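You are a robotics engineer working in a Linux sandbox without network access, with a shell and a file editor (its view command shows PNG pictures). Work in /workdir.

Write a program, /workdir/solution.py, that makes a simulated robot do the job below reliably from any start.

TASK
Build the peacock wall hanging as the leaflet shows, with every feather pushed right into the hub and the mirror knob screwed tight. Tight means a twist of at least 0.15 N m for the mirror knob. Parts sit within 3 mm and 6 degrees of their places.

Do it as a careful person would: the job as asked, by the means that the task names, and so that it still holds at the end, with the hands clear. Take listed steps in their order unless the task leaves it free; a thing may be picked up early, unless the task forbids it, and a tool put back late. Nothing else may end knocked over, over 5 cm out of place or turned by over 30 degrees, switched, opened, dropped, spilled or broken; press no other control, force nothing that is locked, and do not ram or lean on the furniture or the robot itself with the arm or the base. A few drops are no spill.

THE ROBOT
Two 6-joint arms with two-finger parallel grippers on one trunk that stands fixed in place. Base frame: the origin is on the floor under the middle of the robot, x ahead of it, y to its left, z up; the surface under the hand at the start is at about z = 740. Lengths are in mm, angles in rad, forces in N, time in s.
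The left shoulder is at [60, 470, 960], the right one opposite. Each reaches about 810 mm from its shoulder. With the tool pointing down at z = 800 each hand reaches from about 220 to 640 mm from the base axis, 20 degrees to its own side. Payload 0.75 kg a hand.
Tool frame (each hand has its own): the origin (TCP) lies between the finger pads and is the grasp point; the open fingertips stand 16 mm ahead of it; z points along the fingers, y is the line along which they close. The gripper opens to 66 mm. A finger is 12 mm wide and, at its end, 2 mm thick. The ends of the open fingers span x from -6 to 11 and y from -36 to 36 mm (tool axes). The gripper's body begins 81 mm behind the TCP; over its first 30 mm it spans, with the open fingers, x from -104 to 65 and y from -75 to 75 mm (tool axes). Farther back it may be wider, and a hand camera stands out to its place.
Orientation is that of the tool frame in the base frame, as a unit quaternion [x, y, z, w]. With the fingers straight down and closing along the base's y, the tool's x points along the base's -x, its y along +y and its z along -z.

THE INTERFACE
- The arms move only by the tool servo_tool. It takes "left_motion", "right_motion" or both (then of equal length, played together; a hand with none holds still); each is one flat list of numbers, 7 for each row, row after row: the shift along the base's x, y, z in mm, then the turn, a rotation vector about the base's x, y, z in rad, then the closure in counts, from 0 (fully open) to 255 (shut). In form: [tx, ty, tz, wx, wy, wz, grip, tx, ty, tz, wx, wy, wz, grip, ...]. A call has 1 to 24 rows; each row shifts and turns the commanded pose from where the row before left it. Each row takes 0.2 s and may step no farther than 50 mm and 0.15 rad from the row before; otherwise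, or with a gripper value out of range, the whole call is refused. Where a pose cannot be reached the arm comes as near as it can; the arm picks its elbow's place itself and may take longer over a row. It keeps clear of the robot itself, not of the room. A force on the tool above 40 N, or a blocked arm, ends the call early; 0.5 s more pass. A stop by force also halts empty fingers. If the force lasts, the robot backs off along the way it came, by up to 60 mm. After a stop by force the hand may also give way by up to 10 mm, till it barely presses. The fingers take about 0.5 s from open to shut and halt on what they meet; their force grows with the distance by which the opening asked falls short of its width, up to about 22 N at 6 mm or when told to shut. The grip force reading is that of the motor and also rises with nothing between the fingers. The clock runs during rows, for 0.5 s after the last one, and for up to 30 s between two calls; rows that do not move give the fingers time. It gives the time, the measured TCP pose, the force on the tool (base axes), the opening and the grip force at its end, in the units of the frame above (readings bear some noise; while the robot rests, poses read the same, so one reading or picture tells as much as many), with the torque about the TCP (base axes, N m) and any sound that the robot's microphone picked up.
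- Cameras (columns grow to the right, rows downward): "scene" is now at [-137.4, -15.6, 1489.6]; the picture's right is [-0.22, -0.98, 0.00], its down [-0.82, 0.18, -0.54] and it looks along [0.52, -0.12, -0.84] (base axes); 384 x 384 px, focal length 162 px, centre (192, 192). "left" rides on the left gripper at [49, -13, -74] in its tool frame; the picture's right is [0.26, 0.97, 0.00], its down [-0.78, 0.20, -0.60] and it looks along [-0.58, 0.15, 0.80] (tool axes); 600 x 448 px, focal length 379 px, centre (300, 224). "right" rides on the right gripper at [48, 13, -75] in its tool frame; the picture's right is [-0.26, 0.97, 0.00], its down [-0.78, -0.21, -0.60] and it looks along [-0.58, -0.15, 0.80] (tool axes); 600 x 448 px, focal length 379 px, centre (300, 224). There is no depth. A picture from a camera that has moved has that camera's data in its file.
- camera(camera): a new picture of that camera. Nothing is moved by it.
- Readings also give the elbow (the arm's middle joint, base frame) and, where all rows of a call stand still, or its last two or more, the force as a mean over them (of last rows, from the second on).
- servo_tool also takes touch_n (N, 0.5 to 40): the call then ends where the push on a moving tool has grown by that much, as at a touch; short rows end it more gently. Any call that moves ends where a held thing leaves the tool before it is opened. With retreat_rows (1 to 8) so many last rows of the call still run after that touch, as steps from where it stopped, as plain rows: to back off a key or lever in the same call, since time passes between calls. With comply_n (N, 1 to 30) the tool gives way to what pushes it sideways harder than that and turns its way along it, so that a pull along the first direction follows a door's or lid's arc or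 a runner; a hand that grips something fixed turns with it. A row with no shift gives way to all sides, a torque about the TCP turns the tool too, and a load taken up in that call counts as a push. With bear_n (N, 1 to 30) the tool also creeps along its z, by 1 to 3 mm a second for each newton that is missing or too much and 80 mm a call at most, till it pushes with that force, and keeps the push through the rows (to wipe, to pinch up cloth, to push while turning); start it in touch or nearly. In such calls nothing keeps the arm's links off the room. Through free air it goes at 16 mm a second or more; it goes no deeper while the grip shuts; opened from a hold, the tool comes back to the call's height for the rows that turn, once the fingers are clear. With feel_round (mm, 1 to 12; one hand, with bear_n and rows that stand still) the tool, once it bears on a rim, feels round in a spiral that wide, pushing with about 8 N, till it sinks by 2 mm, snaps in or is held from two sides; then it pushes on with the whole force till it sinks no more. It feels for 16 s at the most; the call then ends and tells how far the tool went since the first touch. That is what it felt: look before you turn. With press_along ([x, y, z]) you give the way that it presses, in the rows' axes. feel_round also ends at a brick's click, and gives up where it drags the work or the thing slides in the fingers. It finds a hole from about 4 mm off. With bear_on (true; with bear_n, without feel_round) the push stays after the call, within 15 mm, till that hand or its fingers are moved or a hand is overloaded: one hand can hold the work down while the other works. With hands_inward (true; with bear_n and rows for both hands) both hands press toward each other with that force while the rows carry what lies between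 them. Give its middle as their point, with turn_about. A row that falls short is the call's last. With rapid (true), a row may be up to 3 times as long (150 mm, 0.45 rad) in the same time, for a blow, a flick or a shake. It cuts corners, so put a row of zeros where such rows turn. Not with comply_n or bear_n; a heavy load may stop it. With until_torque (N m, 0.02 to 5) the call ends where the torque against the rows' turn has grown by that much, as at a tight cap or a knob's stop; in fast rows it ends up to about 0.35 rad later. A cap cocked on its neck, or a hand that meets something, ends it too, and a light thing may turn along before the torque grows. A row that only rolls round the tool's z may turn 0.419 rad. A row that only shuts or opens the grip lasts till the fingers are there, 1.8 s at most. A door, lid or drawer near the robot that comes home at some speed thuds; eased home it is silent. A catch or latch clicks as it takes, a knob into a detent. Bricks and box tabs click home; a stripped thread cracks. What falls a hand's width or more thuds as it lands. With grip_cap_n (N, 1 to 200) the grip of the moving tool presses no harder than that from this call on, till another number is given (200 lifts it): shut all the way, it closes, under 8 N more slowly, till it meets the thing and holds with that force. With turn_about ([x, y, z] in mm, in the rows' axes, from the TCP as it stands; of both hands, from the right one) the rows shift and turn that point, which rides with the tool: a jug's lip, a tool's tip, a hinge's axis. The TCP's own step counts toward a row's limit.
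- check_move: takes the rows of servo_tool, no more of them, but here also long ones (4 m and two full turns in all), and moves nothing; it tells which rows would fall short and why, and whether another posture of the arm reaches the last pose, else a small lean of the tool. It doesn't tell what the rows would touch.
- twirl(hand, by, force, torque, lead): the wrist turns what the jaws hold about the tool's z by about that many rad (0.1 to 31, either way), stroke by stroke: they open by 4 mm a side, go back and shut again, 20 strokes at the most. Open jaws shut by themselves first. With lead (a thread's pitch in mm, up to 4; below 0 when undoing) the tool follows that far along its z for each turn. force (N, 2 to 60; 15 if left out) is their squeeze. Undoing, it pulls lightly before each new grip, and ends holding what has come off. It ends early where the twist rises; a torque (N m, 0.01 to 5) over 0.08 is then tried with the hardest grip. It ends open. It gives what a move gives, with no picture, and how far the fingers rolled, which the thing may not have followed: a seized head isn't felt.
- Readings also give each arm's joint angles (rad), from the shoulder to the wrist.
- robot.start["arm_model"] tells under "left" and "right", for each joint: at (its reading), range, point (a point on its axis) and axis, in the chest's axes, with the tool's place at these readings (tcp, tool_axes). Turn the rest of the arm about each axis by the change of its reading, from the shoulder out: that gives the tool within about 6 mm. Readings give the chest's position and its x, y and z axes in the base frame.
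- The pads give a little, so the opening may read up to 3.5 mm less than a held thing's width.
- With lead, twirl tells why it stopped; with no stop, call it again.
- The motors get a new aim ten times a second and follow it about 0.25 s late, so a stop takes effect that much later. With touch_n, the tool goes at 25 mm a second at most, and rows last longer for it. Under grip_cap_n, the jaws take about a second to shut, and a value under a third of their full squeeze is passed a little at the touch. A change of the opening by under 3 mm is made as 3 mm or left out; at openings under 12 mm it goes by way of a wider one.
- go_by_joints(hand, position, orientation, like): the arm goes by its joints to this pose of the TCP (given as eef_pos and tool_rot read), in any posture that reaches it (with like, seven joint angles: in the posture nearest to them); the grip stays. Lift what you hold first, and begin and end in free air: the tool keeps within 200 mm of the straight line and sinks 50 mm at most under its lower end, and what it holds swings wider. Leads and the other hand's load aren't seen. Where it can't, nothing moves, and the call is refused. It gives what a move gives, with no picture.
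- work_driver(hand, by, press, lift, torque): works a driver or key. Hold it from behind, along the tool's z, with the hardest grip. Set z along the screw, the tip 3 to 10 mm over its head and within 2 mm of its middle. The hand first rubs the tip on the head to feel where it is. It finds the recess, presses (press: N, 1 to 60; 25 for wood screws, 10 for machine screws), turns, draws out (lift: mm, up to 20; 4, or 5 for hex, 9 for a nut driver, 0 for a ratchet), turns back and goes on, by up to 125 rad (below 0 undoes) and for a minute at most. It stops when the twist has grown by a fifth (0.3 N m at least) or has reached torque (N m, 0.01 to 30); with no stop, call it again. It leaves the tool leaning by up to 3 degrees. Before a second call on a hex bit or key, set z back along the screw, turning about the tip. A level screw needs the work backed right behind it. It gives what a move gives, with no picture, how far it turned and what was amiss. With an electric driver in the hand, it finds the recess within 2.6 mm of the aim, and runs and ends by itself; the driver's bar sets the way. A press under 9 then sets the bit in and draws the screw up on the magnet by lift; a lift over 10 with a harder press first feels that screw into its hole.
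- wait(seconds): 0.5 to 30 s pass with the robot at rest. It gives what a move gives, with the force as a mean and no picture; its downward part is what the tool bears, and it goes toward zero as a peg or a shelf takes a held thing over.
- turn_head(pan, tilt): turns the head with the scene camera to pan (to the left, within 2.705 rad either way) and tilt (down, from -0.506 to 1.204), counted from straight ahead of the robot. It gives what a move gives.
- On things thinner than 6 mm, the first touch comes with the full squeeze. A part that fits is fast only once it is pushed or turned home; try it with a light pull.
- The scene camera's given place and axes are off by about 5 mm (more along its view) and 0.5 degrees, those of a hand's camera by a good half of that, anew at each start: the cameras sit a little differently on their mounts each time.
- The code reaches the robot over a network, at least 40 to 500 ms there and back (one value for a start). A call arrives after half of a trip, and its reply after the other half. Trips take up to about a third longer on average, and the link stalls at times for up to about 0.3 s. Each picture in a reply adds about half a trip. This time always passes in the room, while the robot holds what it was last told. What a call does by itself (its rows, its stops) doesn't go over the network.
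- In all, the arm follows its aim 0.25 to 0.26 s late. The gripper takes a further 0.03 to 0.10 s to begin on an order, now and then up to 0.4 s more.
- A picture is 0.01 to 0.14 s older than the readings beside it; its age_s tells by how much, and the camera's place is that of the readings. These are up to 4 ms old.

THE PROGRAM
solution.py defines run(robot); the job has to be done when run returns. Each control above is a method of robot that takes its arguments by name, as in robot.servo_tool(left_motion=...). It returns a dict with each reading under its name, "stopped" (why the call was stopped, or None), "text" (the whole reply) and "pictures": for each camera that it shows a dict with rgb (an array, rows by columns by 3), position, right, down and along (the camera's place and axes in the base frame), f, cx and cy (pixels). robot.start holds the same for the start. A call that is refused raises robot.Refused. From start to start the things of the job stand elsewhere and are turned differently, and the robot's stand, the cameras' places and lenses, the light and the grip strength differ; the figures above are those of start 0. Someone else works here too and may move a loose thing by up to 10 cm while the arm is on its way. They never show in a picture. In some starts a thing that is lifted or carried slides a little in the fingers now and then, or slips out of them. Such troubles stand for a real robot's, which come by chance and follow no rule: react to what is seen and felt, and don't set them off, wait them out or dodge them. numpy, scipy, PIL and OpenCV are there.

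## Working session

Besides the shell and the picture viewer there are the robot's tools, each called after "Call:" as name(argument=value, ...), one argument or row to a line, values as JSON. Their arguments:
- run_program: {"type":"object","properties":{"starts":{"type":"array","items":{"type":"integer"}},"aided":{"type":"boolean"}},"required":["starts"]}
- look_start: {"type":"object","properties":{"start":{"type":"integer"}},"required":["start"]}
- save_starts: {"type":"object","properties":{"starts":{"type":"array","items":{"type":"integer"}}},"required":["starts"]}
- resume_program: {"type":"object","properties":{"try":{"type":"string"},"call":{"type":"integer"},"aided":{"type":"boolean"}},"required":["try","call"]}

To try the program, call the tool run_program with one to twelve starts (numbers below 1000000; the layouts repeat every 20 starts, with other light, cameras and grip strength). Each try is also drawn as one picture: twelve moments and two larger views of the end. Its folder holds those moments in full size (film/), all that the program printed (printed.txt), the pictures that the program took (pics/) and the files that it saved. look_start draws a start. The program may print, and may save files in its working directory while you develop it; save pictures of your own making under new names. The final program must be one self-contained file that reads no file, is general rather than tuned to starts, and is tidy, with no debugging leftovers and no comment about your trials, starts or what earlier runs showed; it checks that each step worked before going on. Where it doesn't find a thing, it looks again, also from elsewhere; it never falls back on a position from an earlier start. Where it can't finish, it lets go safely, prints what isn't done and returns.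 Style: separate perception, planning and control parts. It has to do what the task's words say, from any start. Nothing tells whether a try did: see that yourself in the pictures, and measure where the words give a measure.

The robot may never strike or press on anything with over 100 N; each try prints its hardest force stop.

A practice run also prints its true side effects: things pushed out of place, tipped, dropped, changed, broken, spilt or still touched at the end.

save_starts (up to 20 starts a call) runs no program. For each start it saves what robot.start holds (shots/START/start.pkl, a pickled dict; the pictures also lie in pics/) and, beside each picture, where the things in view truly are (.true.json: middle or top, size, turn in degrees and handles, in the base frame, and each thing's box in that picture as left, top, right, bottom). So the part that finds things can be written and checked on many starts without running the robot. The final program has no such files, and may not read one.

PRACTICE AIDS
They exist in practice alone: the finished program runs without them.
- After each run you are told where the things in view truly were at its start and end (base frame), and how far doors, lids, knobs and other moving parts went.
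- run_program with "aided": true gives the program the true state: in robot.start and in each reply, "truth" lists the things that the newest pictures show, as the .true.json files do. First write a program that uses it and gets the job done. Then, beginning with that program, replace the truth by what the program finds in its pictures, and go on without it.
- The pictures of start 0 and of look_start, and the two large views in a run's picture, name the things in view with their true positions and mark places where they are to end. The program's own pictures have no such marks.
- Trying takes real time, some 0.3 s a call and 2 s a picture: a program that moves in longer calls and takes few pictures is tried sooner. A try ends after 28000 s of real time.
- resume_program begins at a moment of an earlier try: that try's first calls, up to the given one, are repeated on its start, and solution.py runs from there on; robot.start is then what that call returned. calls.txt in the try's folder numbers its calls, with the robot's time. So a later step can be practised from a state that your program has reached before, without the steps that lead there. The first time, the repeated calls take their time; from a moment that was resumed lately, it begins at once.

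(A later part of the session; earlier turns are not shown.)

View /workdir/v/m.png

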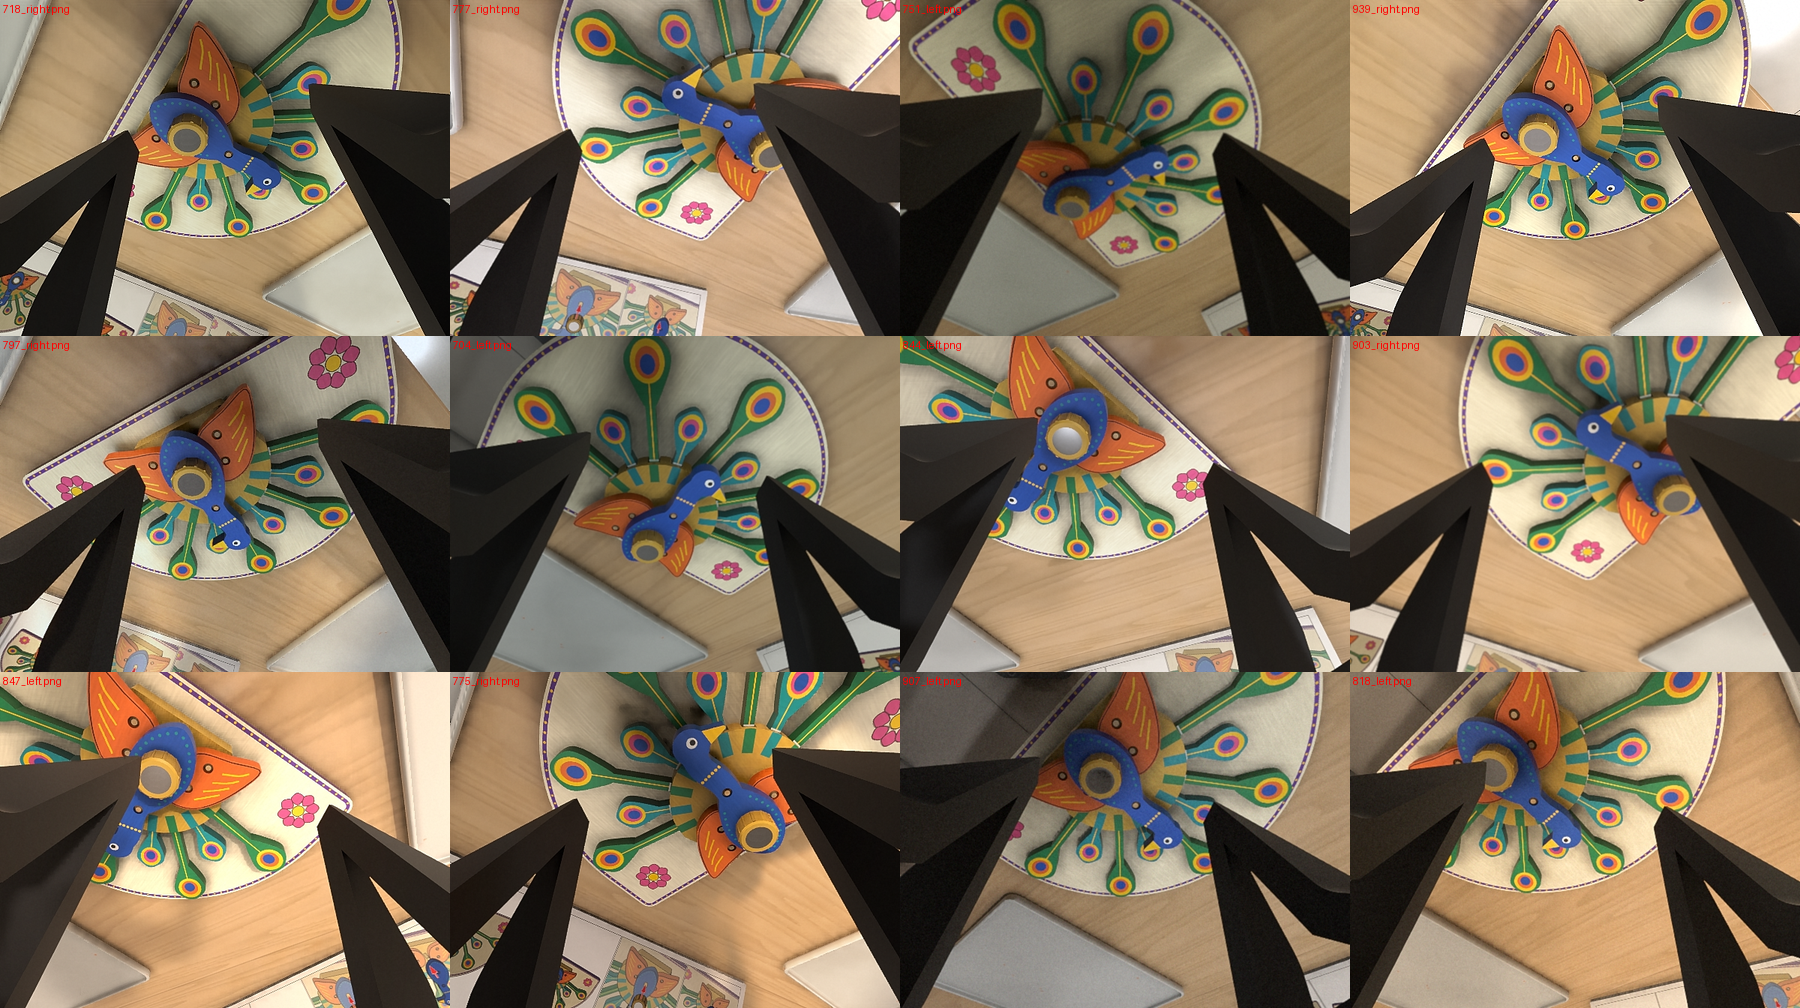

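Call:
run_program(
  starts=[2210,2211,2212,2213,2214,2216,2217,2219,3330,3332,3335,3339],
  aided=false,
)

```text
start 2210: the program ran to its end; ended at 1405 s after 813 calls; force stops 0; side effects: none; picture: runs/045_start2210/film.png
truly, at the start (base frame, mm): peacock board middle [421.0, -4.0, 766.0], turned 162.0 degrees; long feather middle [299.0, 315.0, 750.0], turned -87.0 degrees; short feather middle [329.0, -242.0, 750.0], turned 167.0 degrees; long feather middle [357.0, 318.0, 750.0], turned -87.0 degrees; short feather middle [341.0, -320.0, 750.0], turned -3.0 degrees; long feather middle [415.0, 321.0, 750.0], turned -87.0 degrees; short feather middle [338.0, -375.0, 750.0], turned -3.0 degrees; long feather middle [472.0, 324.0, 750.0], turned -87.0 degrees; short feather middle [336.0, -431.0, 750.0], turned -3.0 degrees; long feather middle [671.0, 310.0, 745.0], turned -130.0 degrees; peacock wing middle [434.0, -290.0, 750.0], turned -73.0 degrees; peacock wing middle [527.0, -267.0, 750.0], turned 23.0 degrees; peacock body middle [513.0, -422.0, 750.0], turned -93.0 degrees; mirror knob middle [411.0, -417.0, 752.0], turned -93.0 degrees; peacock piece tray middle [439.0, -352.0, 746.0], turned -93.0 degrees; long feather tray middle [415.0, 321.0, 746.0], turned -87.0 degrees
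truly, at the end (base frame, mm): peacock board middle [351.0, 32.0, 766.0], turned 163.0 degrees; long feather middle [439.0, 37.0, 755.0], turned -26.0 degrees; short feather middle [408.0, 27.0, 755.0], turned -47.0 degrees; long feather middle [293.0, 27.0, 755.0], turned -146.0 degrees; short feather middle [326.0, 22.0, 755.0], turned -125.0 degrees; long feather middle [340.0, -7.0, 755.0], turned -106.0 degrees; short feather middle [367.0, 10.0, 755.0], turned -86.0 degrees; long feather middle [279.0, 84.0, 755.0], turned 174.0 degrees; short feather middle [301.0, 59.0, 755.0], turned -164.0 degrees; long feather middle [398.0, -4.0, 755.0], turned -67.0 degrees; peacock wing middle [398.0, 82.0, 770.0], turned 163.0 degrees; peacock wing middle [338.0, 100.0, 770.0], turned 163.0 degrees; peacock body middle [358.0, 61.0, 779.0], turned 164.0 degrees; mirror knob middle [367.0, 86.0, 791.0], turned -98.0 degrees; peacock piece tray middle [440.0, -352.0, 746.0], turned -93.0 degrees; long feather tray middle [415.0, 321.0, 746.0], turned -87.0 degrees
Setback: stopped in row 13 (right hand): the held thing left the tool; the commanded pose is now the measured one
The peacock is built, and its knob is tight.

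start 2211: the program ran to its end; ended at 1206 s after 717 calls; force stops 0; side effects: none; picture: runs/045_start2211/film.png
truly, at the start (base frame, mm): peacock board middle [472.0, 29.0, 766.0], turned -95.0 degrees; long feather middle [339.0, 379.0, 750.0], turned -100.0 degrees; short feather middle [331.0, -205.0, 750.0], turned -176.0 degrees; long feather middle [397.0, 369.0, 750.0], turned -100.0 degrees; short feather middle [350.0, -272.0, 750.0], turned 0.0 degrees; long feather middle [454.0, 359.0, 750.0], turned -100.0 degrees; short feather middle [350.0, -328.0, 750.0], turned 0.0 degrees; long feather middle [511.0, 348.0, 750.0], turned -100.0 degrees; short feather middle [350.0, -384.0, 750.0], turned 0.0 degrees; long feather middle [568.0, 338.0, 750.0], turned -100.0 degrees; peacock wing middle [448.0, -222.0, 750.0], turned -1.0 degrees; peacock wing middle [533.0, -281.0, 750.0], turned -32.0 degrees; peacock body middle [527.0, -367.0, 750.0], turned -90.0 degrees; mirror knob middle [424.0, -366.0, 752.0], turned -90.0 degrees; long feather tray middle [454.0, 358.0, 746.0], turned -100.0 degrees; peacock piece tray middle [450.0, -300.0, 746.0], turned -90.0 degrees
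truly, at the end (base frame, mm): peacock board middle [334.0, 67.0, 766.0], turned -94.0 degrees; long feather middle [374.0, 64.0, 755.0], turned -4.0 degrees; short feather middle [325.0, 123.0, 755.0], turned 55.0 degrees; long feather middle [299.0, -15.0, 755.0], turned -83.0 degrees; short feather middle [351.0, 88.0, 755.0], turned 17.0 degrees; long feather middle [358.0, 120.0, 755.0], turned 36.0 degrees; short feather middle [348.0, 45.0, 755.0], turned -22.0 degrees; long feather middle [350.0, 11.0, 755.0], turned -44.0 degrees; short feather middle [317.0, 13.0, 755.0], turned -63.0 degrees; long feather middle [310.0, 152.0, 755.0], turned 75.0 degrees; peacock wing middle [275.0, 103.0, 770.0], turned -94.0 degrees; peacock wing middle [270.0, 41.0, 770.0], turned -94.0 degrees; peacock body middle [304.0, 68.0, 780.0], turned -94.0 degrees; mirror knob middle [277.0, 71.0, 791.0], turned -108.0 degrees; long feather tray middle [454.0, 358.0, 746.0], turned -100.0 degrees; peacock piece tray middle [450.0, -300.0, 746.0], turned -90.0 degrees
The peacock is built, and its knob is tight.

start 2212: the program ran to its end; ended at 1624 s after 926 calls; force stops 0; side effects: none; picture: runs/045_start2212/film.png
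truly, at the start (base frame, mm): peacock board middle [510.0, -46.0, 766.0], turned -169.0 degrees; long feather middle [364.0, 259.0, 750.0], turned -86.0 degrees; short feather middle [410.0, -251.0, 750.0], turned 164.0 degrees; long feather middle [422.0, 263.0, 750.0], turned -86.0 degrees; short feather middle [395.0, -316.0, 750.0], turned 158.0 degrees; long feather middle [480.0, 267.0, 750.0], turned -86.0 degrees; short feather middle [405.0, -385.0, 750.0], turned -5.0 degrees; long feather middle [537.0, 271.0, 750.0], turned -86.0 degrees; short feather middle [401.0, -440.0, 750.0], turned -5.0 degrees; long feather middle [736.0, 340.0, 745.0], turned -136.0 degrees; peacock wing middle [477.0, -317.0, 750.0], turned -4.0 degrees; peacock wing middle [602.0, -361.0, 750.0], turned -171.0 degrees; peacock body middle [578.0, -439.0, 750.0], turned -95.0 degrees; long feather tray middle [480.0, 267.0, 746.0], turned -86.0 degrees; peacock piece tray middle [508.0, -366.0, 746.0], turned -95.0 degrees
truly, at the end (base frame, mm): peacock board middle [388.0, -78.0, 766.0], turned -158.0 degrees; long feather middle [455.0, -19.0, 755.0], turned 12.0 degrees; short feather middle [435.0, -45.0, 755.0], turned -7.0 degrees; long feather middle [298.0, -82.0, 755.0], turned -147.0 degrees; long feather middle [446.0, -77.0, 755.0], turned -29.0 degrees; short feather middle [331.0, -87.0, 755.0], turned -129.0 degrees; long feather middle [344.0, -118.0, 755.0], turned -109.0 degrees; short feather middle [373.0, -101.0, 755.0], turned -88.0 degrees; long feather middle [402.0, -116.0, 755.0], turned -69.0 degrees; peacock wing middle [394.0, -9.0, 770.0], turned -159.0 degrees; peacock wing middle [336.0, -32.0, 770.0], turned -158.0 degrees; peacock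 body middle [375.0, -50.0, 780.0], turned -159.0 degrees; mirror knob middle [367.0, -25.0, 792.0], turned -133.0 degrees; peacock piece tray middle [507.0, -366.0, 746.0], turned -95.0 degrees; long feather tray middle [480.0, 267.0, 746.0], turned -86.0 degrees
Setback: the fingers did not get round the long feather
Setback: stopped in row 18 (right hand): the held thing left the tool; the commanded pose is now the measured one
The peacock is built, and its knob is tight.

start 2213: the program ran to its end; ended at 1676 s after 769 calls; force stops 0; side effects: none; picture: runs/045_start2213/film.png
truly, at the start (base frame, mm): peacock board middle [379.0, -107.0, 766.0], turned -166.0 degrees; long feather middle [259.0, 271.0, 750.0], turned -98.0 degrees; short feather middle [312.0, -330.0, 750.0], turned 151.0 degrees; long feather middle [317.0, 264.0, 750.0], turned -98.0 degrees; short feather middle [292.0, -383.0, 750.0], turned 2.0 degrees; long feather middle [374.0, 256.0, 750.0], turned -98.0 degrees; short feather middle [294.0, -439.0, 750.0], turned 2.0 degrees; long feather middle [432.0, 248.0, 750.0], turned -98.0 degrees; short feather middle [296.0, -495.0, 750.0], turned 2.0 degrees; long feather middle [489.0, 241.0, 750.0], turned -98.0 degrees; peacock wing middle [407.0, -320.0, 750.0], turned 2.0 degrees; peacock wing middle [480.0, -405.0, 750.0], turned -74.0 degrees; peacock body middle [472.0, -472.0, 750.0], turned -88.0 degrees; mirror knob middle [369.0, -475.0, 752.0], turned -88.0 degrees; long feather tray middle [374.0, 256.0, 746.0], turned -98.0 degrees; peacock piece tray middle [393.0, -408.0, 746.0], turned -88.0 degrees
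truly, at the end (base frame, mm): peacock board middle [397.0, -85.0, 766.0], turned -157.0 degrees; long feather middle [462.0, -25.0, 755.0], turned 12.0 degrees; short feather middle [382.0, -108.0, 755.0], turned -89.0 degrees; long feather middle [356.0, -125.0, 755.0], turned -106.0 degrees; long feather middle [414.0, -121.0, 755.0], turned -65.0 degrees; short feather middle [443.0, -52.0, 755.0], turned -8.0 degrees; long feather middle [455.0, -83.0, 755.0], turned -28.0 degrees; short feather middle [341.0, -95.0, 755.0], turned -127.0 degrees; long feather middle [308.0, -90.0, 755.0], turned -147.0 degrees; peacock wing middle [401.0, -16.0, 770.0], turned -157.0 degrees; peacock wing middle [344.0, -41.0, 770.0], turned -157.0 degrees; peacock body middle [384.0, -58.0, 780.0], turned -157.0 degrees; mirror knob middle [374.0, -33.0, 792.0], turned -98.0 degrees; peacock piece tray middle [393.0, -408.0, 746.0], turned -88.0 degrees; long feather tray middle [374.0, 256.0, 746.0], turned -98.0 degrees
Setback: stopped in row 4 (right hand): the held thing left the tool; the commanded pose is now the measured one
Setback: stopped in row 12 (right hand): the held thing left the tool; the commanded pose is now the measured one
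The peacock is built, and its knob is tight.

start 2214: the program ran to its end; ended at 1297 s after 723 calls; force stops 0; side effects: none; picture: runs/045_start2214/film.png
truly, at the start (base frame, mm): peacock board middle [374.0, -42.0, 766.0], turned 27.0 degrees; long feather middle [282.0, 349.0, 750.0], turned -96.0 degrees; short feather middle [273.0, -267.0, 750.0], turned -1.0 degrees; long feather middle [339.0, 343.0, 750.0], turned -96.0 degrees; short feather middle [272.0, -323.0, 750.0], turned -1.0 degrees; long feather middle [397.0, 337.0, 750.0], turned -96.0 degrees; short feather middle [271.0, -379.0, 750.0], turned -1.0 degrees; long feather middle [455.0, 331.0, 750.0], turned -96.0 degrees; short feather middle [270.0, -435.0, 750.0], turned -1.0 degrees; long feather middle [512.0, 325.0, 750.0], turned -96.0 degrees; peacock wing middle [370.0, -265.0, 750.0], turned -62.0 degrees; peacock wing middle [471.0, -308.0, 750.0], turned -91.0 degrees; peacock body middle [447.0, -422.0, 750.0], turned -91.0 degrees; mirror knob middle [344.0, -418.0, 752.0], turned -91.0 degrees; peacock piece tray middle [372.0, -353.0, 746.0], turned -91.0 degrees; long feather tray middle [397.0, 337.0, 746.0], turned -96.0 degrees
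truly, at the end (base frame, mm): peacock board middle [356.0, 7.0, 766.0], turned 21.0 degrees; long feather middle [399.0, 45.0, 755.0], turned 72.0 degrees; short feather middle [371.0, 29.0, 755.0], turned 93.0 degrees; long feather middle [290.0, -52.0, 755.0], turned -169.0 degrees; short feather middle [309.0, -25.0, 755.0], turned 171.0 degrees; long feather middle [341.0, 44.0, 755.0], turned 111.0 degrees; short feather middle [331.0, 13.0, 755.0], turned 132.0 degrees; long feather middle [444.0, 11.0, 755.0], turned 34.0 degrees; short feather middle [412.0, 15.0, 755.0], turned 52.0 degrees; long feather middle [298.0, 6.0, 755.0], turned 151.0 degrees; peacock wing middle [350.0, -62.0, 770.0], turned 21.0 degrees; peacock wing middle [408.0, -39.0, 770.0], turned 21.0 degrees; peacock body middle [369.0, -21.0, 780.0], turned 22.0 degrees; peacock piece tray middle [372.0, -353.0, 746.0], turned -91.0 degrees; long feather tray middle [397.0, 337.0, 746.0], turned -96.0 degrees
The peacock is built, and its knob is tight.

start 2216: the program ran to its end; ended at 1660 s after 922 calls; force stops 0; side effects: none; picture: runs/045_start2216/film.png
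truly, at the start (base frame, mm): peacock board middle [504.0, 96.0, 766.0], turned 170.0 degrees; long feather middle [379.0, 388.0, 750.0], turned -90.0 degrees; short feather middle [395.0, -176.0, 750.0], turned 3.0 degrees; long feather middle [437.0, 388.0, 750.0], turned -90.0 degrees; short feather middle [398.0, -231.0, 750.0], turned 3.0 degrees; long feather middle [495.0, 387.0, 750.0], turned -90.0 degrees; short feather middle [401.0, -287.0, 750.0], turned 3.0 degrees; long feather middle [553.0, 387.0, 750.0], turned -90.0 degrees; short feather middle [405.0, -343.0, 750.0], turned 3.0 degrees; long feather middle [704.0, 461.0, 745.0], turned -130.0 degrees; peacock wing middle [513.0, -243.0, 750.0], turned 122.0 degrees; peacock wing middle [596.0, -201.0, 750.0], turned -87.0 degrees; peacock body middle [580.0, -316.0, 750.0], turned -87.0 degrees; mirror knob middle [477.0, -321.0, 752.0], turned -87.0 degrees; long feather tray middle [495.0, 387.0, 746.0], turned -90.0 degrees; peacock piece tray middle [500.0, -254.0, 746.0], turned -87.0 degrees
truly, at the end (base frame, mm): peacock board middle [371.0, 56.0, 766.0], turned 166.0 degrees; long feather middle [361.0, 18.0, 755.0], turned -105.0 degrees; short feather middle [389.0, 35.0, 755.0], turned -82.0 degrees; long feather middle [296.0, 106.0, 755.0], turned 176.0 degrees; short feather middle [346.0, 46.0, 755.0], turned -122.0 degrees; long feather middle [419.0, 24.0, 755.0], turned -64.0 degrees; short feather middle [320.0, 82.0, 755.0], turned -162.0 degrees; long feather middle [313.0, 50.0, 755.0], turned -144.0 degrees; short feather middle [427.0, 55.0, 755.0], turned -45.0 degrees; long feather middle [459.0, 64.0, 755.0], turned -25.0 degrees; peacock wing middle [416.0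, 108.0, 770.0], turned 164.0 degrees; peacock wing middle [356.0, 124.0, 770.0], turned 164.0 degrees; peacock body middle [377.0, 86.0, 780.0], turned 166.0 degrees; mirror knob middle [385.0, 111.0, 792.0], turned -97.0 degrees; long feather tray middle [495.0, 387.0, 746.0], turned -90.0 degrees; peacock piece tray middle [500.0, -254.0, 746.0], turned -87.0 degrees
Setback: the short feather is not where it was
Setback: stopped in row 3 (left hand): the held thing left the tool; the commanded pose is now the measured one
Setback: a pose is out of reach
The peacock is built, and its knob is tight.

start 2217: the program ran to its end; ended at 1170 s after 659 calls; force stops 0; side effects: none; picture: runs/045_start2217/film.png
truly, at the start (base frame, mm): peacock board middle [416.0, 78.0, 766.0], turned -88.0 degrees; long feather middle [337.0, 431.0, 750.0], turned -104.0 degrees; short feather middle [363.0, -169.0, 750.0], turned 0.0 degrees; long feather middle [393.0, 417.0, 750.0], turned -104.0 degrees; short feather middle [363.0, -225.0, 750.0], turned 0.0 degrees; long feather middle [449.0, 404.0, 750.0], turned -104.0 degrees; short feather middle [364.0, -281.0, 750.0], turned 0.0 degrees; long feather middle [506.0, 390.0, 750.0], turned -104.0 degrees; short feather middle [364.0, -337.0, 750.0], turned 0.0 degrees; long feather middle [579.0, 427.0, 750.0], turned -80.0 degrees; peacock wing middle [454.0, -200.0, 750.0], turned -176.0 degrees; peacock wing middle [539.0, -220.0, 750.0], turned 45.0 degrees; peacock body middle [541.0, -319.0, 750.0], turned -90.0 degrees; peacock piece tray middle [464.0, -253.0, 746.0], turned -90.0 degrees; long feather tray middle [449.0, 404.0, 746.0], turned -104.0 degrees
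truly, at the end (base frame, mm): peacock board middle [327.0, 58.0, 766.0], turned -90.0 degrees; long feather middle [368.0, 58.0, 755.0], turned 0.0 degrees; short feather middle [342.0, 80.0, 755.0], turned 21.0 degrees; long feather middle [347.0, 3.0, 755.0], turned -41.0 degrees; short feather middle [313.0, 113.0, 755.0], turned 61.0 degrees; long feather middle [347.0, 113.0, 755.0], turned 41.0 degrees; short feather middle [343.0, 37.0, 755.0], turned -18.0 degrees; long feather middle [297.0, 141.0, 755.0], turned 79.0 degrees; short feather middle [315.0, 2.0, 755.0], turned -59.0 degrees; long feather middle [298.0, -26.0, 755.0], turned -79.0 degrees; peacock wing middle [265.0, 89.0, 770.0], turned -90.0 degrees; peacock wing middle [265.0, 26.0, 770.0], turned -90.0 degrees; peacock body middle [296.0, 56.0, 780.0], turned -90.0 degrees; mirror knob middle [270.0, 58.0, 792.0], turned -87.0 degrees; long feather tray middle [449.0, 404.0, 746.0], turned -104.0 degrees; peacock piece tray middle [464.0, -253.0, 746.0], turned -90.0 degrees
The peacock is built, and its knob is tight.

start 2219: the program ran to its end; ended at 1645 s after 894 calls; force stops 0; side effects: none; picture: runs/045_start2219/film.png
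truly, at the start (base frame, mm): peacock board middle [496.0, -16.0, 766.0], turned -6.0 degrees; long feather middle [367.0, 312.0, 750.0], turned -87.0 degrees; short feather middle [381.0, -281.0, 750.0], turned 3.0 degrees; long feather middle [425.0, 315.0, 750.0], turned -87.0 degrees; short feather middle [384.0, -340.0, 750.0], turned 162.0 degrees; long feather middle [483.0, 319.0, 750.0], turned -87.0 degrees; short feather middle [387.0, -393.0, 750.0], turned 3.0 degrees; long feather middle [541.0, 322.0, 750.0], turned -87.0 degrees; short feather middle [391.0, -449.0, 750.0], turned 3.0 degrees; long feather middle [742.0, 288.0, 745.0], turned 136.0 degrees; peacock wing middle [494.0, -309.0, 750.0], turned -87.0 degrees; peacock wing middle [584.0, -255.0, 750.0], turned -162.0 degrees; peacock body middle [566.0, -422.0, 750.0], turned -87.0 degrees; mirror knob middle [464.0, -426.0, 752.0], turned -87.0 degrees; peacock piece tray middle [486.0, -359.0, 746.0], turned -87.0 degrees; long feather tray middle [483.0, 318.0, 746.0], turned -87.0 degrees
truly, at the end (base frame, mm): peacock board middle [375.0, -7.0, 766.0], turned -15.0 degrees; long feather middle [433.0, -1.0, 755.0], turned 36.0 degrees; short feather middle [425.0, -33.0, 755.0], turned 17.0 degrees; long feather middle [328.0, 27.0, 755.0], turned 115.0 degrees; short feather middle [400.0, 3.0, 755.0], turned 56.0 degrees; long feather middle [385.0, 32.0, 755.0], turned 76.0 degrees; short feather middle [358.0, 14.0, 755.0], turned 95.0 degrees; long feather middle [286.0, -15.0, 755.0], turned 156.0 degrees; short feather middle [319.0, -5.0, 755.0], turned 134.0 degrees; long feather middle [448.0, -57.0, 755.0], turned -4.0 degrees; peacock wing middle [329.0, -59.0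, 770.0], turned -15.0 degrees; peacock wing middle [389.0, -75.0, 770.0], turned -15.0 degrees; peacock body middle [369.0, -36.0, 780.0], turned -15.0 degrees; peacock piece tray middle [379.0, -310.0, 746.0], turned -137.0 degrees; long feather tray middle [483.0, 318.0, 746.0], turned -87.0 degrees
Setback: the board is not where it was
Setback: the fingers missed the right wing
Setback: the fingers did not get round the right wing
Setback: the fingers missed the right wing
Setback: the fingers did not get round the right wing
The peacock is built, and its knob is tight.

start 3330: the program ran to its end; ended at 1995 s after 933 calls; force stops 0; side effects: none; picture: runs/045_start3330/film.png
truly, at the start (base frame, mm): peacock board middle [421.0, -4.0, 766.0], turned 162.0 degrees; long feather middle [299.0, 315.0, 750.0], turned -87.0 degrees; short feather middle [329.0, -242.0, 750.0], turned 167.0 degrees; long feather middle [357.0, 318.0, 750.0], turned -87.0 degrees; short feather middle [341.0, -319.0, 750.0], turned -3.0 degrees; long feather middle [414.0, 321.0, 750.0], turned -87.0 degrees; short feather middle [338.0, -375.0, 750.0], turned -3.0 degrees; long feather middle [472.0, 324.0, 750.0], turned -87.0 degrees; short feather middle [336.0, -431.0, 750.0], turned -3.0 degrees; long feather middle [671.0, 310.0, 745.0], turned -130.0 degrees; peacock wing middle [434.0, -290.0, 750.0], turned -73.0 degrees; peacock wing middle [527.0, -267.0, 750.0], turned 23.0 degrees; peacock body middle [513.0, -422.0, 750.0], turned -93.0 degrees; mirror knob middle [411.0, -417.0, 752.0], turned -93.0 degrees; peacock piece tray middle [440.0, -352.0, 746.0], turned -93.0 degrees; long feather tray middle [414.0, 321.0, 746.0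], turned -87.0 degrees
truly, at the end (base frame, mm): peacock board middle [344.0, 34.0, 766.0], turned 169.0 degrees; long feather middle [267.0, 78.0, 755.0], turned -179.0 degrees; long feather middle [337.0, -5.0, 755.0], turned -100.0 degrees; long feather middle [288.0, 23.0, 755.0], turned -139.0 degrees; short feather middle [292.0, 56.0, 755.0], turned -159.0 degrees; long feather middle [394.0, 4.0, 755.0], turned -61.0 degrees; peacock wing middle [386.0, 88.0, 770.0], turned 169.0 degrees; peacock wing middle [325.0, 101.0, 770.0], turned 169.0 degrees; peacock body middle [348.0, 64.0, 780.0], turned 169.0 degrees; mirror knob middle [355.0, 90.0, 792.0], turned -85.0 degrees; long feather tray middle [414.0, 321.0, 746.0], turned -87.0 degrees; peacock piece tray middle [440.0, -352.0, 746.0], turned -93.0 degrees
Setback: stopped in row 1 (left hand): the held thing left the tool; the commanded pose is now the measured one
Setback: stopped in row 3 (left hand): the held thing left the tool; the commanded pose is now the measured one
Setback: stopped in row 3 (left hand): the held thing left the tool; the commanded pose is now the measured one
Setback: stopped in row 3 (left hand): the held thing left the tool; the commanded pose is now the measured one
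Giving up: stopped in row 3 (left hand): the held thing left the tool; the commanded pose is now the measured one
Not done: tightening the knob.

start 3332: the program ran to its end; ended at 3081 s after 1552 calls; force stops 1, the hardest at 40 N; side effects: none; picture: runs/045_start3332/film.png
truly, at the start (base frame, mm): peacock board middle [510.0, -46.0, 766.0], turned -169.0 degrees; long feather middle [364.0, 259.0, 750.0], turned -86.0 degrees; short feather middle [410.0, -251.0, 750.0], turned 164.0 degrees; long feather middle [422.0, 263.0, 750.0], turned -86.0 degrees; short feather middle [395.0, -316.0, 750.0], turned 158.0 degrees; long feather middle [480.0, 267.0, 750.0], turned -86.0 degrees; short feather middle [405.0, -385.0, 750.0], turned -5.0 degrees; long feather middle [537.0, 271.0, 750.0], turned -86.0 degrees; short feather middle [401.0, -440.0, 750.0], turned -5.0 degrees; long feather middle [736.0, 340.0, 745.0], turned -136.0 degrees; peacock wing middle [477.0, -317.0, 750.0], turned -4.0 degrees; peacock wing middle [602.0, -361.0, 750.0], turned -171.0 degrees; peacock body middle [578.0, -439.0, 750.0], turned -95.0 degrees; long feather tray middle [480.0, 267.0, 746.0], turned -86.0 degrees; peacock piece tray middle [508.0, -366.0, 746.0], turned -95.0 degrees
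truly, at the end (base frame, mm): peacock board middle [393.0, -81.0, 766.0], turned -166.0 degrees; long feather middle [305.0, -74.0, 755.0], turned -153.0 degrees; short feather middle [376.0, -101.0, 755.0], turned -95.0 degrees; long feather middle [467.0, -32.0, 755.0], turned 4.0 degrees; long feather middle [451.0, -87.0, 755.0], turned -36.0 degrees; short feather middle [337.0, -83.0, 755.0], turned -133.0 degrees; long feather middle [345.0, -114.0, 755.0], turned -115.0 degrees; long feather middle [403.0, -119.0, 755.0], turned -76.0 degrees; peacock wing middle [408.0, -13.0, 770.0], turned -166.0 degrees; peacock wing middle [348.0, -29.0, 770.0], turned -166.0 degrees; peacock body middle [385.0, -51.0, 780.0], turned -166.0 degrees; peacock piece tray middle [508.0, -365.0, 746.0], turned -95.0 degrees; long feather tray middle [480.0, 267.0, 746.0], turned -86.0 degrees
Setback: the long feather is not where it was
Setback: the knob is not where it was
Setback: stopped in row 5 (right hand): the force on the tool passed its limit at 40 N (the readings are from after the stop); the commanded pose is now the measured one
Setback: the fingers did not get round the knob
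Setback: the arm fell short
Setback: the board does not show
Setback: nothing in reach would help
Setback: nothing in reach would help
Giving up: nothing in reach would help
Not done: the mirror knob, tightening the knob.

start 3335: the program ran to its end; ended at 1315 s after 726 calls; force stops 0; side effects: none; picture: runs/045_start3335/film.png
truly, at the start (base frame, mm): peacock board middle [456.0, 67.0, 766.0], turned -90.0 degrees; long feather middle [346.0, 400.0, 750.0], turned -91.0 degrees; short feather middle [381.0, -195.0, 750.0], turned 29.0 degrees; long feather middle [404.0, 399.0, 750.0], turned -91.0 degrees; short feather middle [397.0, -244.0, 750.0], turned 2.0 degrees; long feather middle [462.0, 397.0, 750.0], turned -91.0 degrees; short feather middle [399.0, -300.0, 750.0], turned 2.0 degrees; long feather middle [520.0, 396.0, 750.0], turned -91.0 degrees; short feather middle [400.0, -356.0, 750.0], turned 2.0 degrees; long feather middle [687.0, 409.0, 745.0], turned -85.0 degrees; peacock wing middle [478.0, -218.0, 750.0], turned 29.0 degrees; peacock wing middle [562.0, -178.0, 750.0], turned 70.0 degrees; peacock body middle [576.0, -335.0, 750.0], turned -88.0 degrees; mirror knob middle [474.0, -336.0, 752.0], turned -88.0 degrees; long feather tray middle [462.0, 397.0, 746.0], turned -91.0 degrees; peacock piece tray middle [498.0, -270.0, 746.0], turned -88.0 degrees
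truly, at the end (base frame, mm): peacock board middle [354.0, 39.0, 766.0], turned -88.0 degrees; long feather middle [394.0, 41.0, 755.0], turned 3.0 degrees; short feather middle [338.0, 94.0, 755.0], turned 65.0 degrees; long feather middle [372.0, 94.0, 755.0], turned 42.0 degrees; short feather middle [370.0, 17.0, 755.0], turned -20.0 degrees; long feather middle [376.0, -16.0, 755.0], turned -40.0 degrees; short feather middle [343.0, -18.0, 755.0], turned -60.0 degrees; long feather middle [321.0, 122.0, 755.0], turned 82.0 degrees; short feather middle [369.0, 61.0, 755.0], turned 21.0 degrees; long feather middle [327.0, -47.0, 755.0], turned -78.0 degrees; peacock wing middle [291.0, 68.0, 770.0], turned -87.0 degrees; peacock wing middle [293.0, 5.0, 770.0], turned -88.0 degrees; peacock body middle [324.0, 37.0, 780.0], turned -88.0 degrees; mirror knob middle [297.0, 37.0, 791.0], turned -155.0 degrees; long feather tray middle [462.0, 397.0, 746.0], turned -91.0 degrees; peacock piece tray middle [498.0, -270.0, 746.0], turned -88.0 degrees
The peacock is built, and its knob is tight.

start 3339: the program ran to its end; ended at 1392 s after 764 calls; force stops 0; side effects: none; picture: runs/045_start3339/film.png
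truly, at the start (base frame, mm): peacock board middle [496.0, -16.0, 766.0], turned -6.0 degrees; long feather middle [368.0, 312.0, 750.0], turned -87.0 degrees; short feather middle [381.0, -281.0, 750.0], turned 3.0 degrees; long feather middle [425.0, 315.0, 750.0], turned -87.0 degrees; short feather middle [383.0, -340.0, 750.0], turned 162.0 degrees; long feather middle [483.0, 318.0, 750.0], turned -87.0 degrees; short feather middle [387.0, -393.0, 750.0], turned 3.0 degrees; long feather middle [541.0, 322.0, 750.0], turned -87.0 degrees; short feather middle [391.0, -449.0, 750.0], turned 3.0 degrees; long feather middle [742.0, 288.0, 745.0], turned 136.0 degrees; peacock wing middle [494.0, -309.0, 750.0], turned -87.0 degrees; peacock wing middle [584.0, -255.0, 750.0], turned -162.0 degrees; peacock body middle [566.0, -422.0, 750.0], turned -87.0 degrees; mirror knob middle [463.0, -427.0, 752.0], turned -87.0 degrees; peacock piece tray middle [485.0, -359.0, 746.0], turned -87.0 degrees; peacock leaflet middle [790.0, -36.0, 873.0], turned -92.0 degrees
truly, at the end (base frame, mm): peacock board middle [410.0, -83.0, 766.0], turned -18.0 degrees; long feather middle [467.0, -81.0, 755.0], turned 33.0 degrees; short feather middle [353.0, -79.0, 755.0], turned 132.0 degrees; long feather middle [321.0, -85.0, 755.0], turned 151.0 degrees; short feather middle [393.0, -62.0, 755.0], turned 92.0 degrees; long feather middle [364.0, -46.0, 755.0], turned 111.0 degrees; short feather middle [435.0, -76.0, 755.0], turned 53.0 degrees; long feather middle [421.0, -45.0, 755.0], turned 73.0 degrees; short feather middle [458.0, -113.0, 755.0], turned 11.0 degrees; long feather middle [480.0, -139.0, 755.0], turned -9.0 degrees; peacock wing middle [361.0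, -133.0, 770.0], turned -18.0 degrees; peacock wing middle [420.0, -152.0, 770.0], turned -18.0 degrees; peacock body middle [401.0, -113.0, 780.0], turned -18.0 degrees; mirror knob middle [392.0, -137.0, 792.0], turned -115.0 degrees; peacock piece tray middle [486.0, -359.0, 746.0], turned -87.0 degrees; long feather tray middle [483.0, 318.0, 746.0], turned -87.0 degrees
Setback: the fingers did not get round the board
The peacock is built, and its knob is tight.
```

```bash
cd /workdir && ls && ls runs | tail -30 && cat runs/045_start3330/printed.txt && cat runs/045_start3332/printed.txt
```

```text
build.sh
dev
exp
pics
resume.sh
runs
shots
solution.py
src
start0
v
043_start84
043_start91
043_start94
043_start95
043_start97
043_start98
044_start1100
044_start1101
044_start1102
044_start1103
044_start1104
044_start1105
044_start1106
044_start1107
044_start1108
044_start1109
044_start1115
044_start1118
045_start2210
045_start2211
045_start2212
045_start2213
045_start2214
045_start2216
045_start2217
045_start2219
045_start3330
045_start3332
045_start3335
045_start3339
Setback: stopped in row 1 (left hand): the held thing left the tool; the commanded pose is now the measured one
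Setback: stopped in row 3 (left hand): the held thing left the tool; the commanded pose is now the measured one
Setback: stopped in row 3 (left hand): the held thing left the tool; the commanded pose is now the measured one
Setback: stopped in row 3 (left hand): the held thing left the tool; the commanded pose is now the measured one
Giving up: stopped in row 3 (left hand): the held thing left the tool; the commanded pose is now the measured one
Not done: tightening the knob.
Setback: the long feather is not where it was
Setback: the knob is not where it was
Setback: stopped in row 5 (right hand): the force on the tool passed its limit at 40 N (the readings are from after the stop); the commanded pose is now the measured one
Setback: the fingers did not get round the knob
Setback: the arm fell short
Setback: the board does not show
Setback: nothing in reach would help
Setback: nothing in reach would help
Giving up: nothing in reach would help
Not done: the mirror knob, tightening the knob.
```

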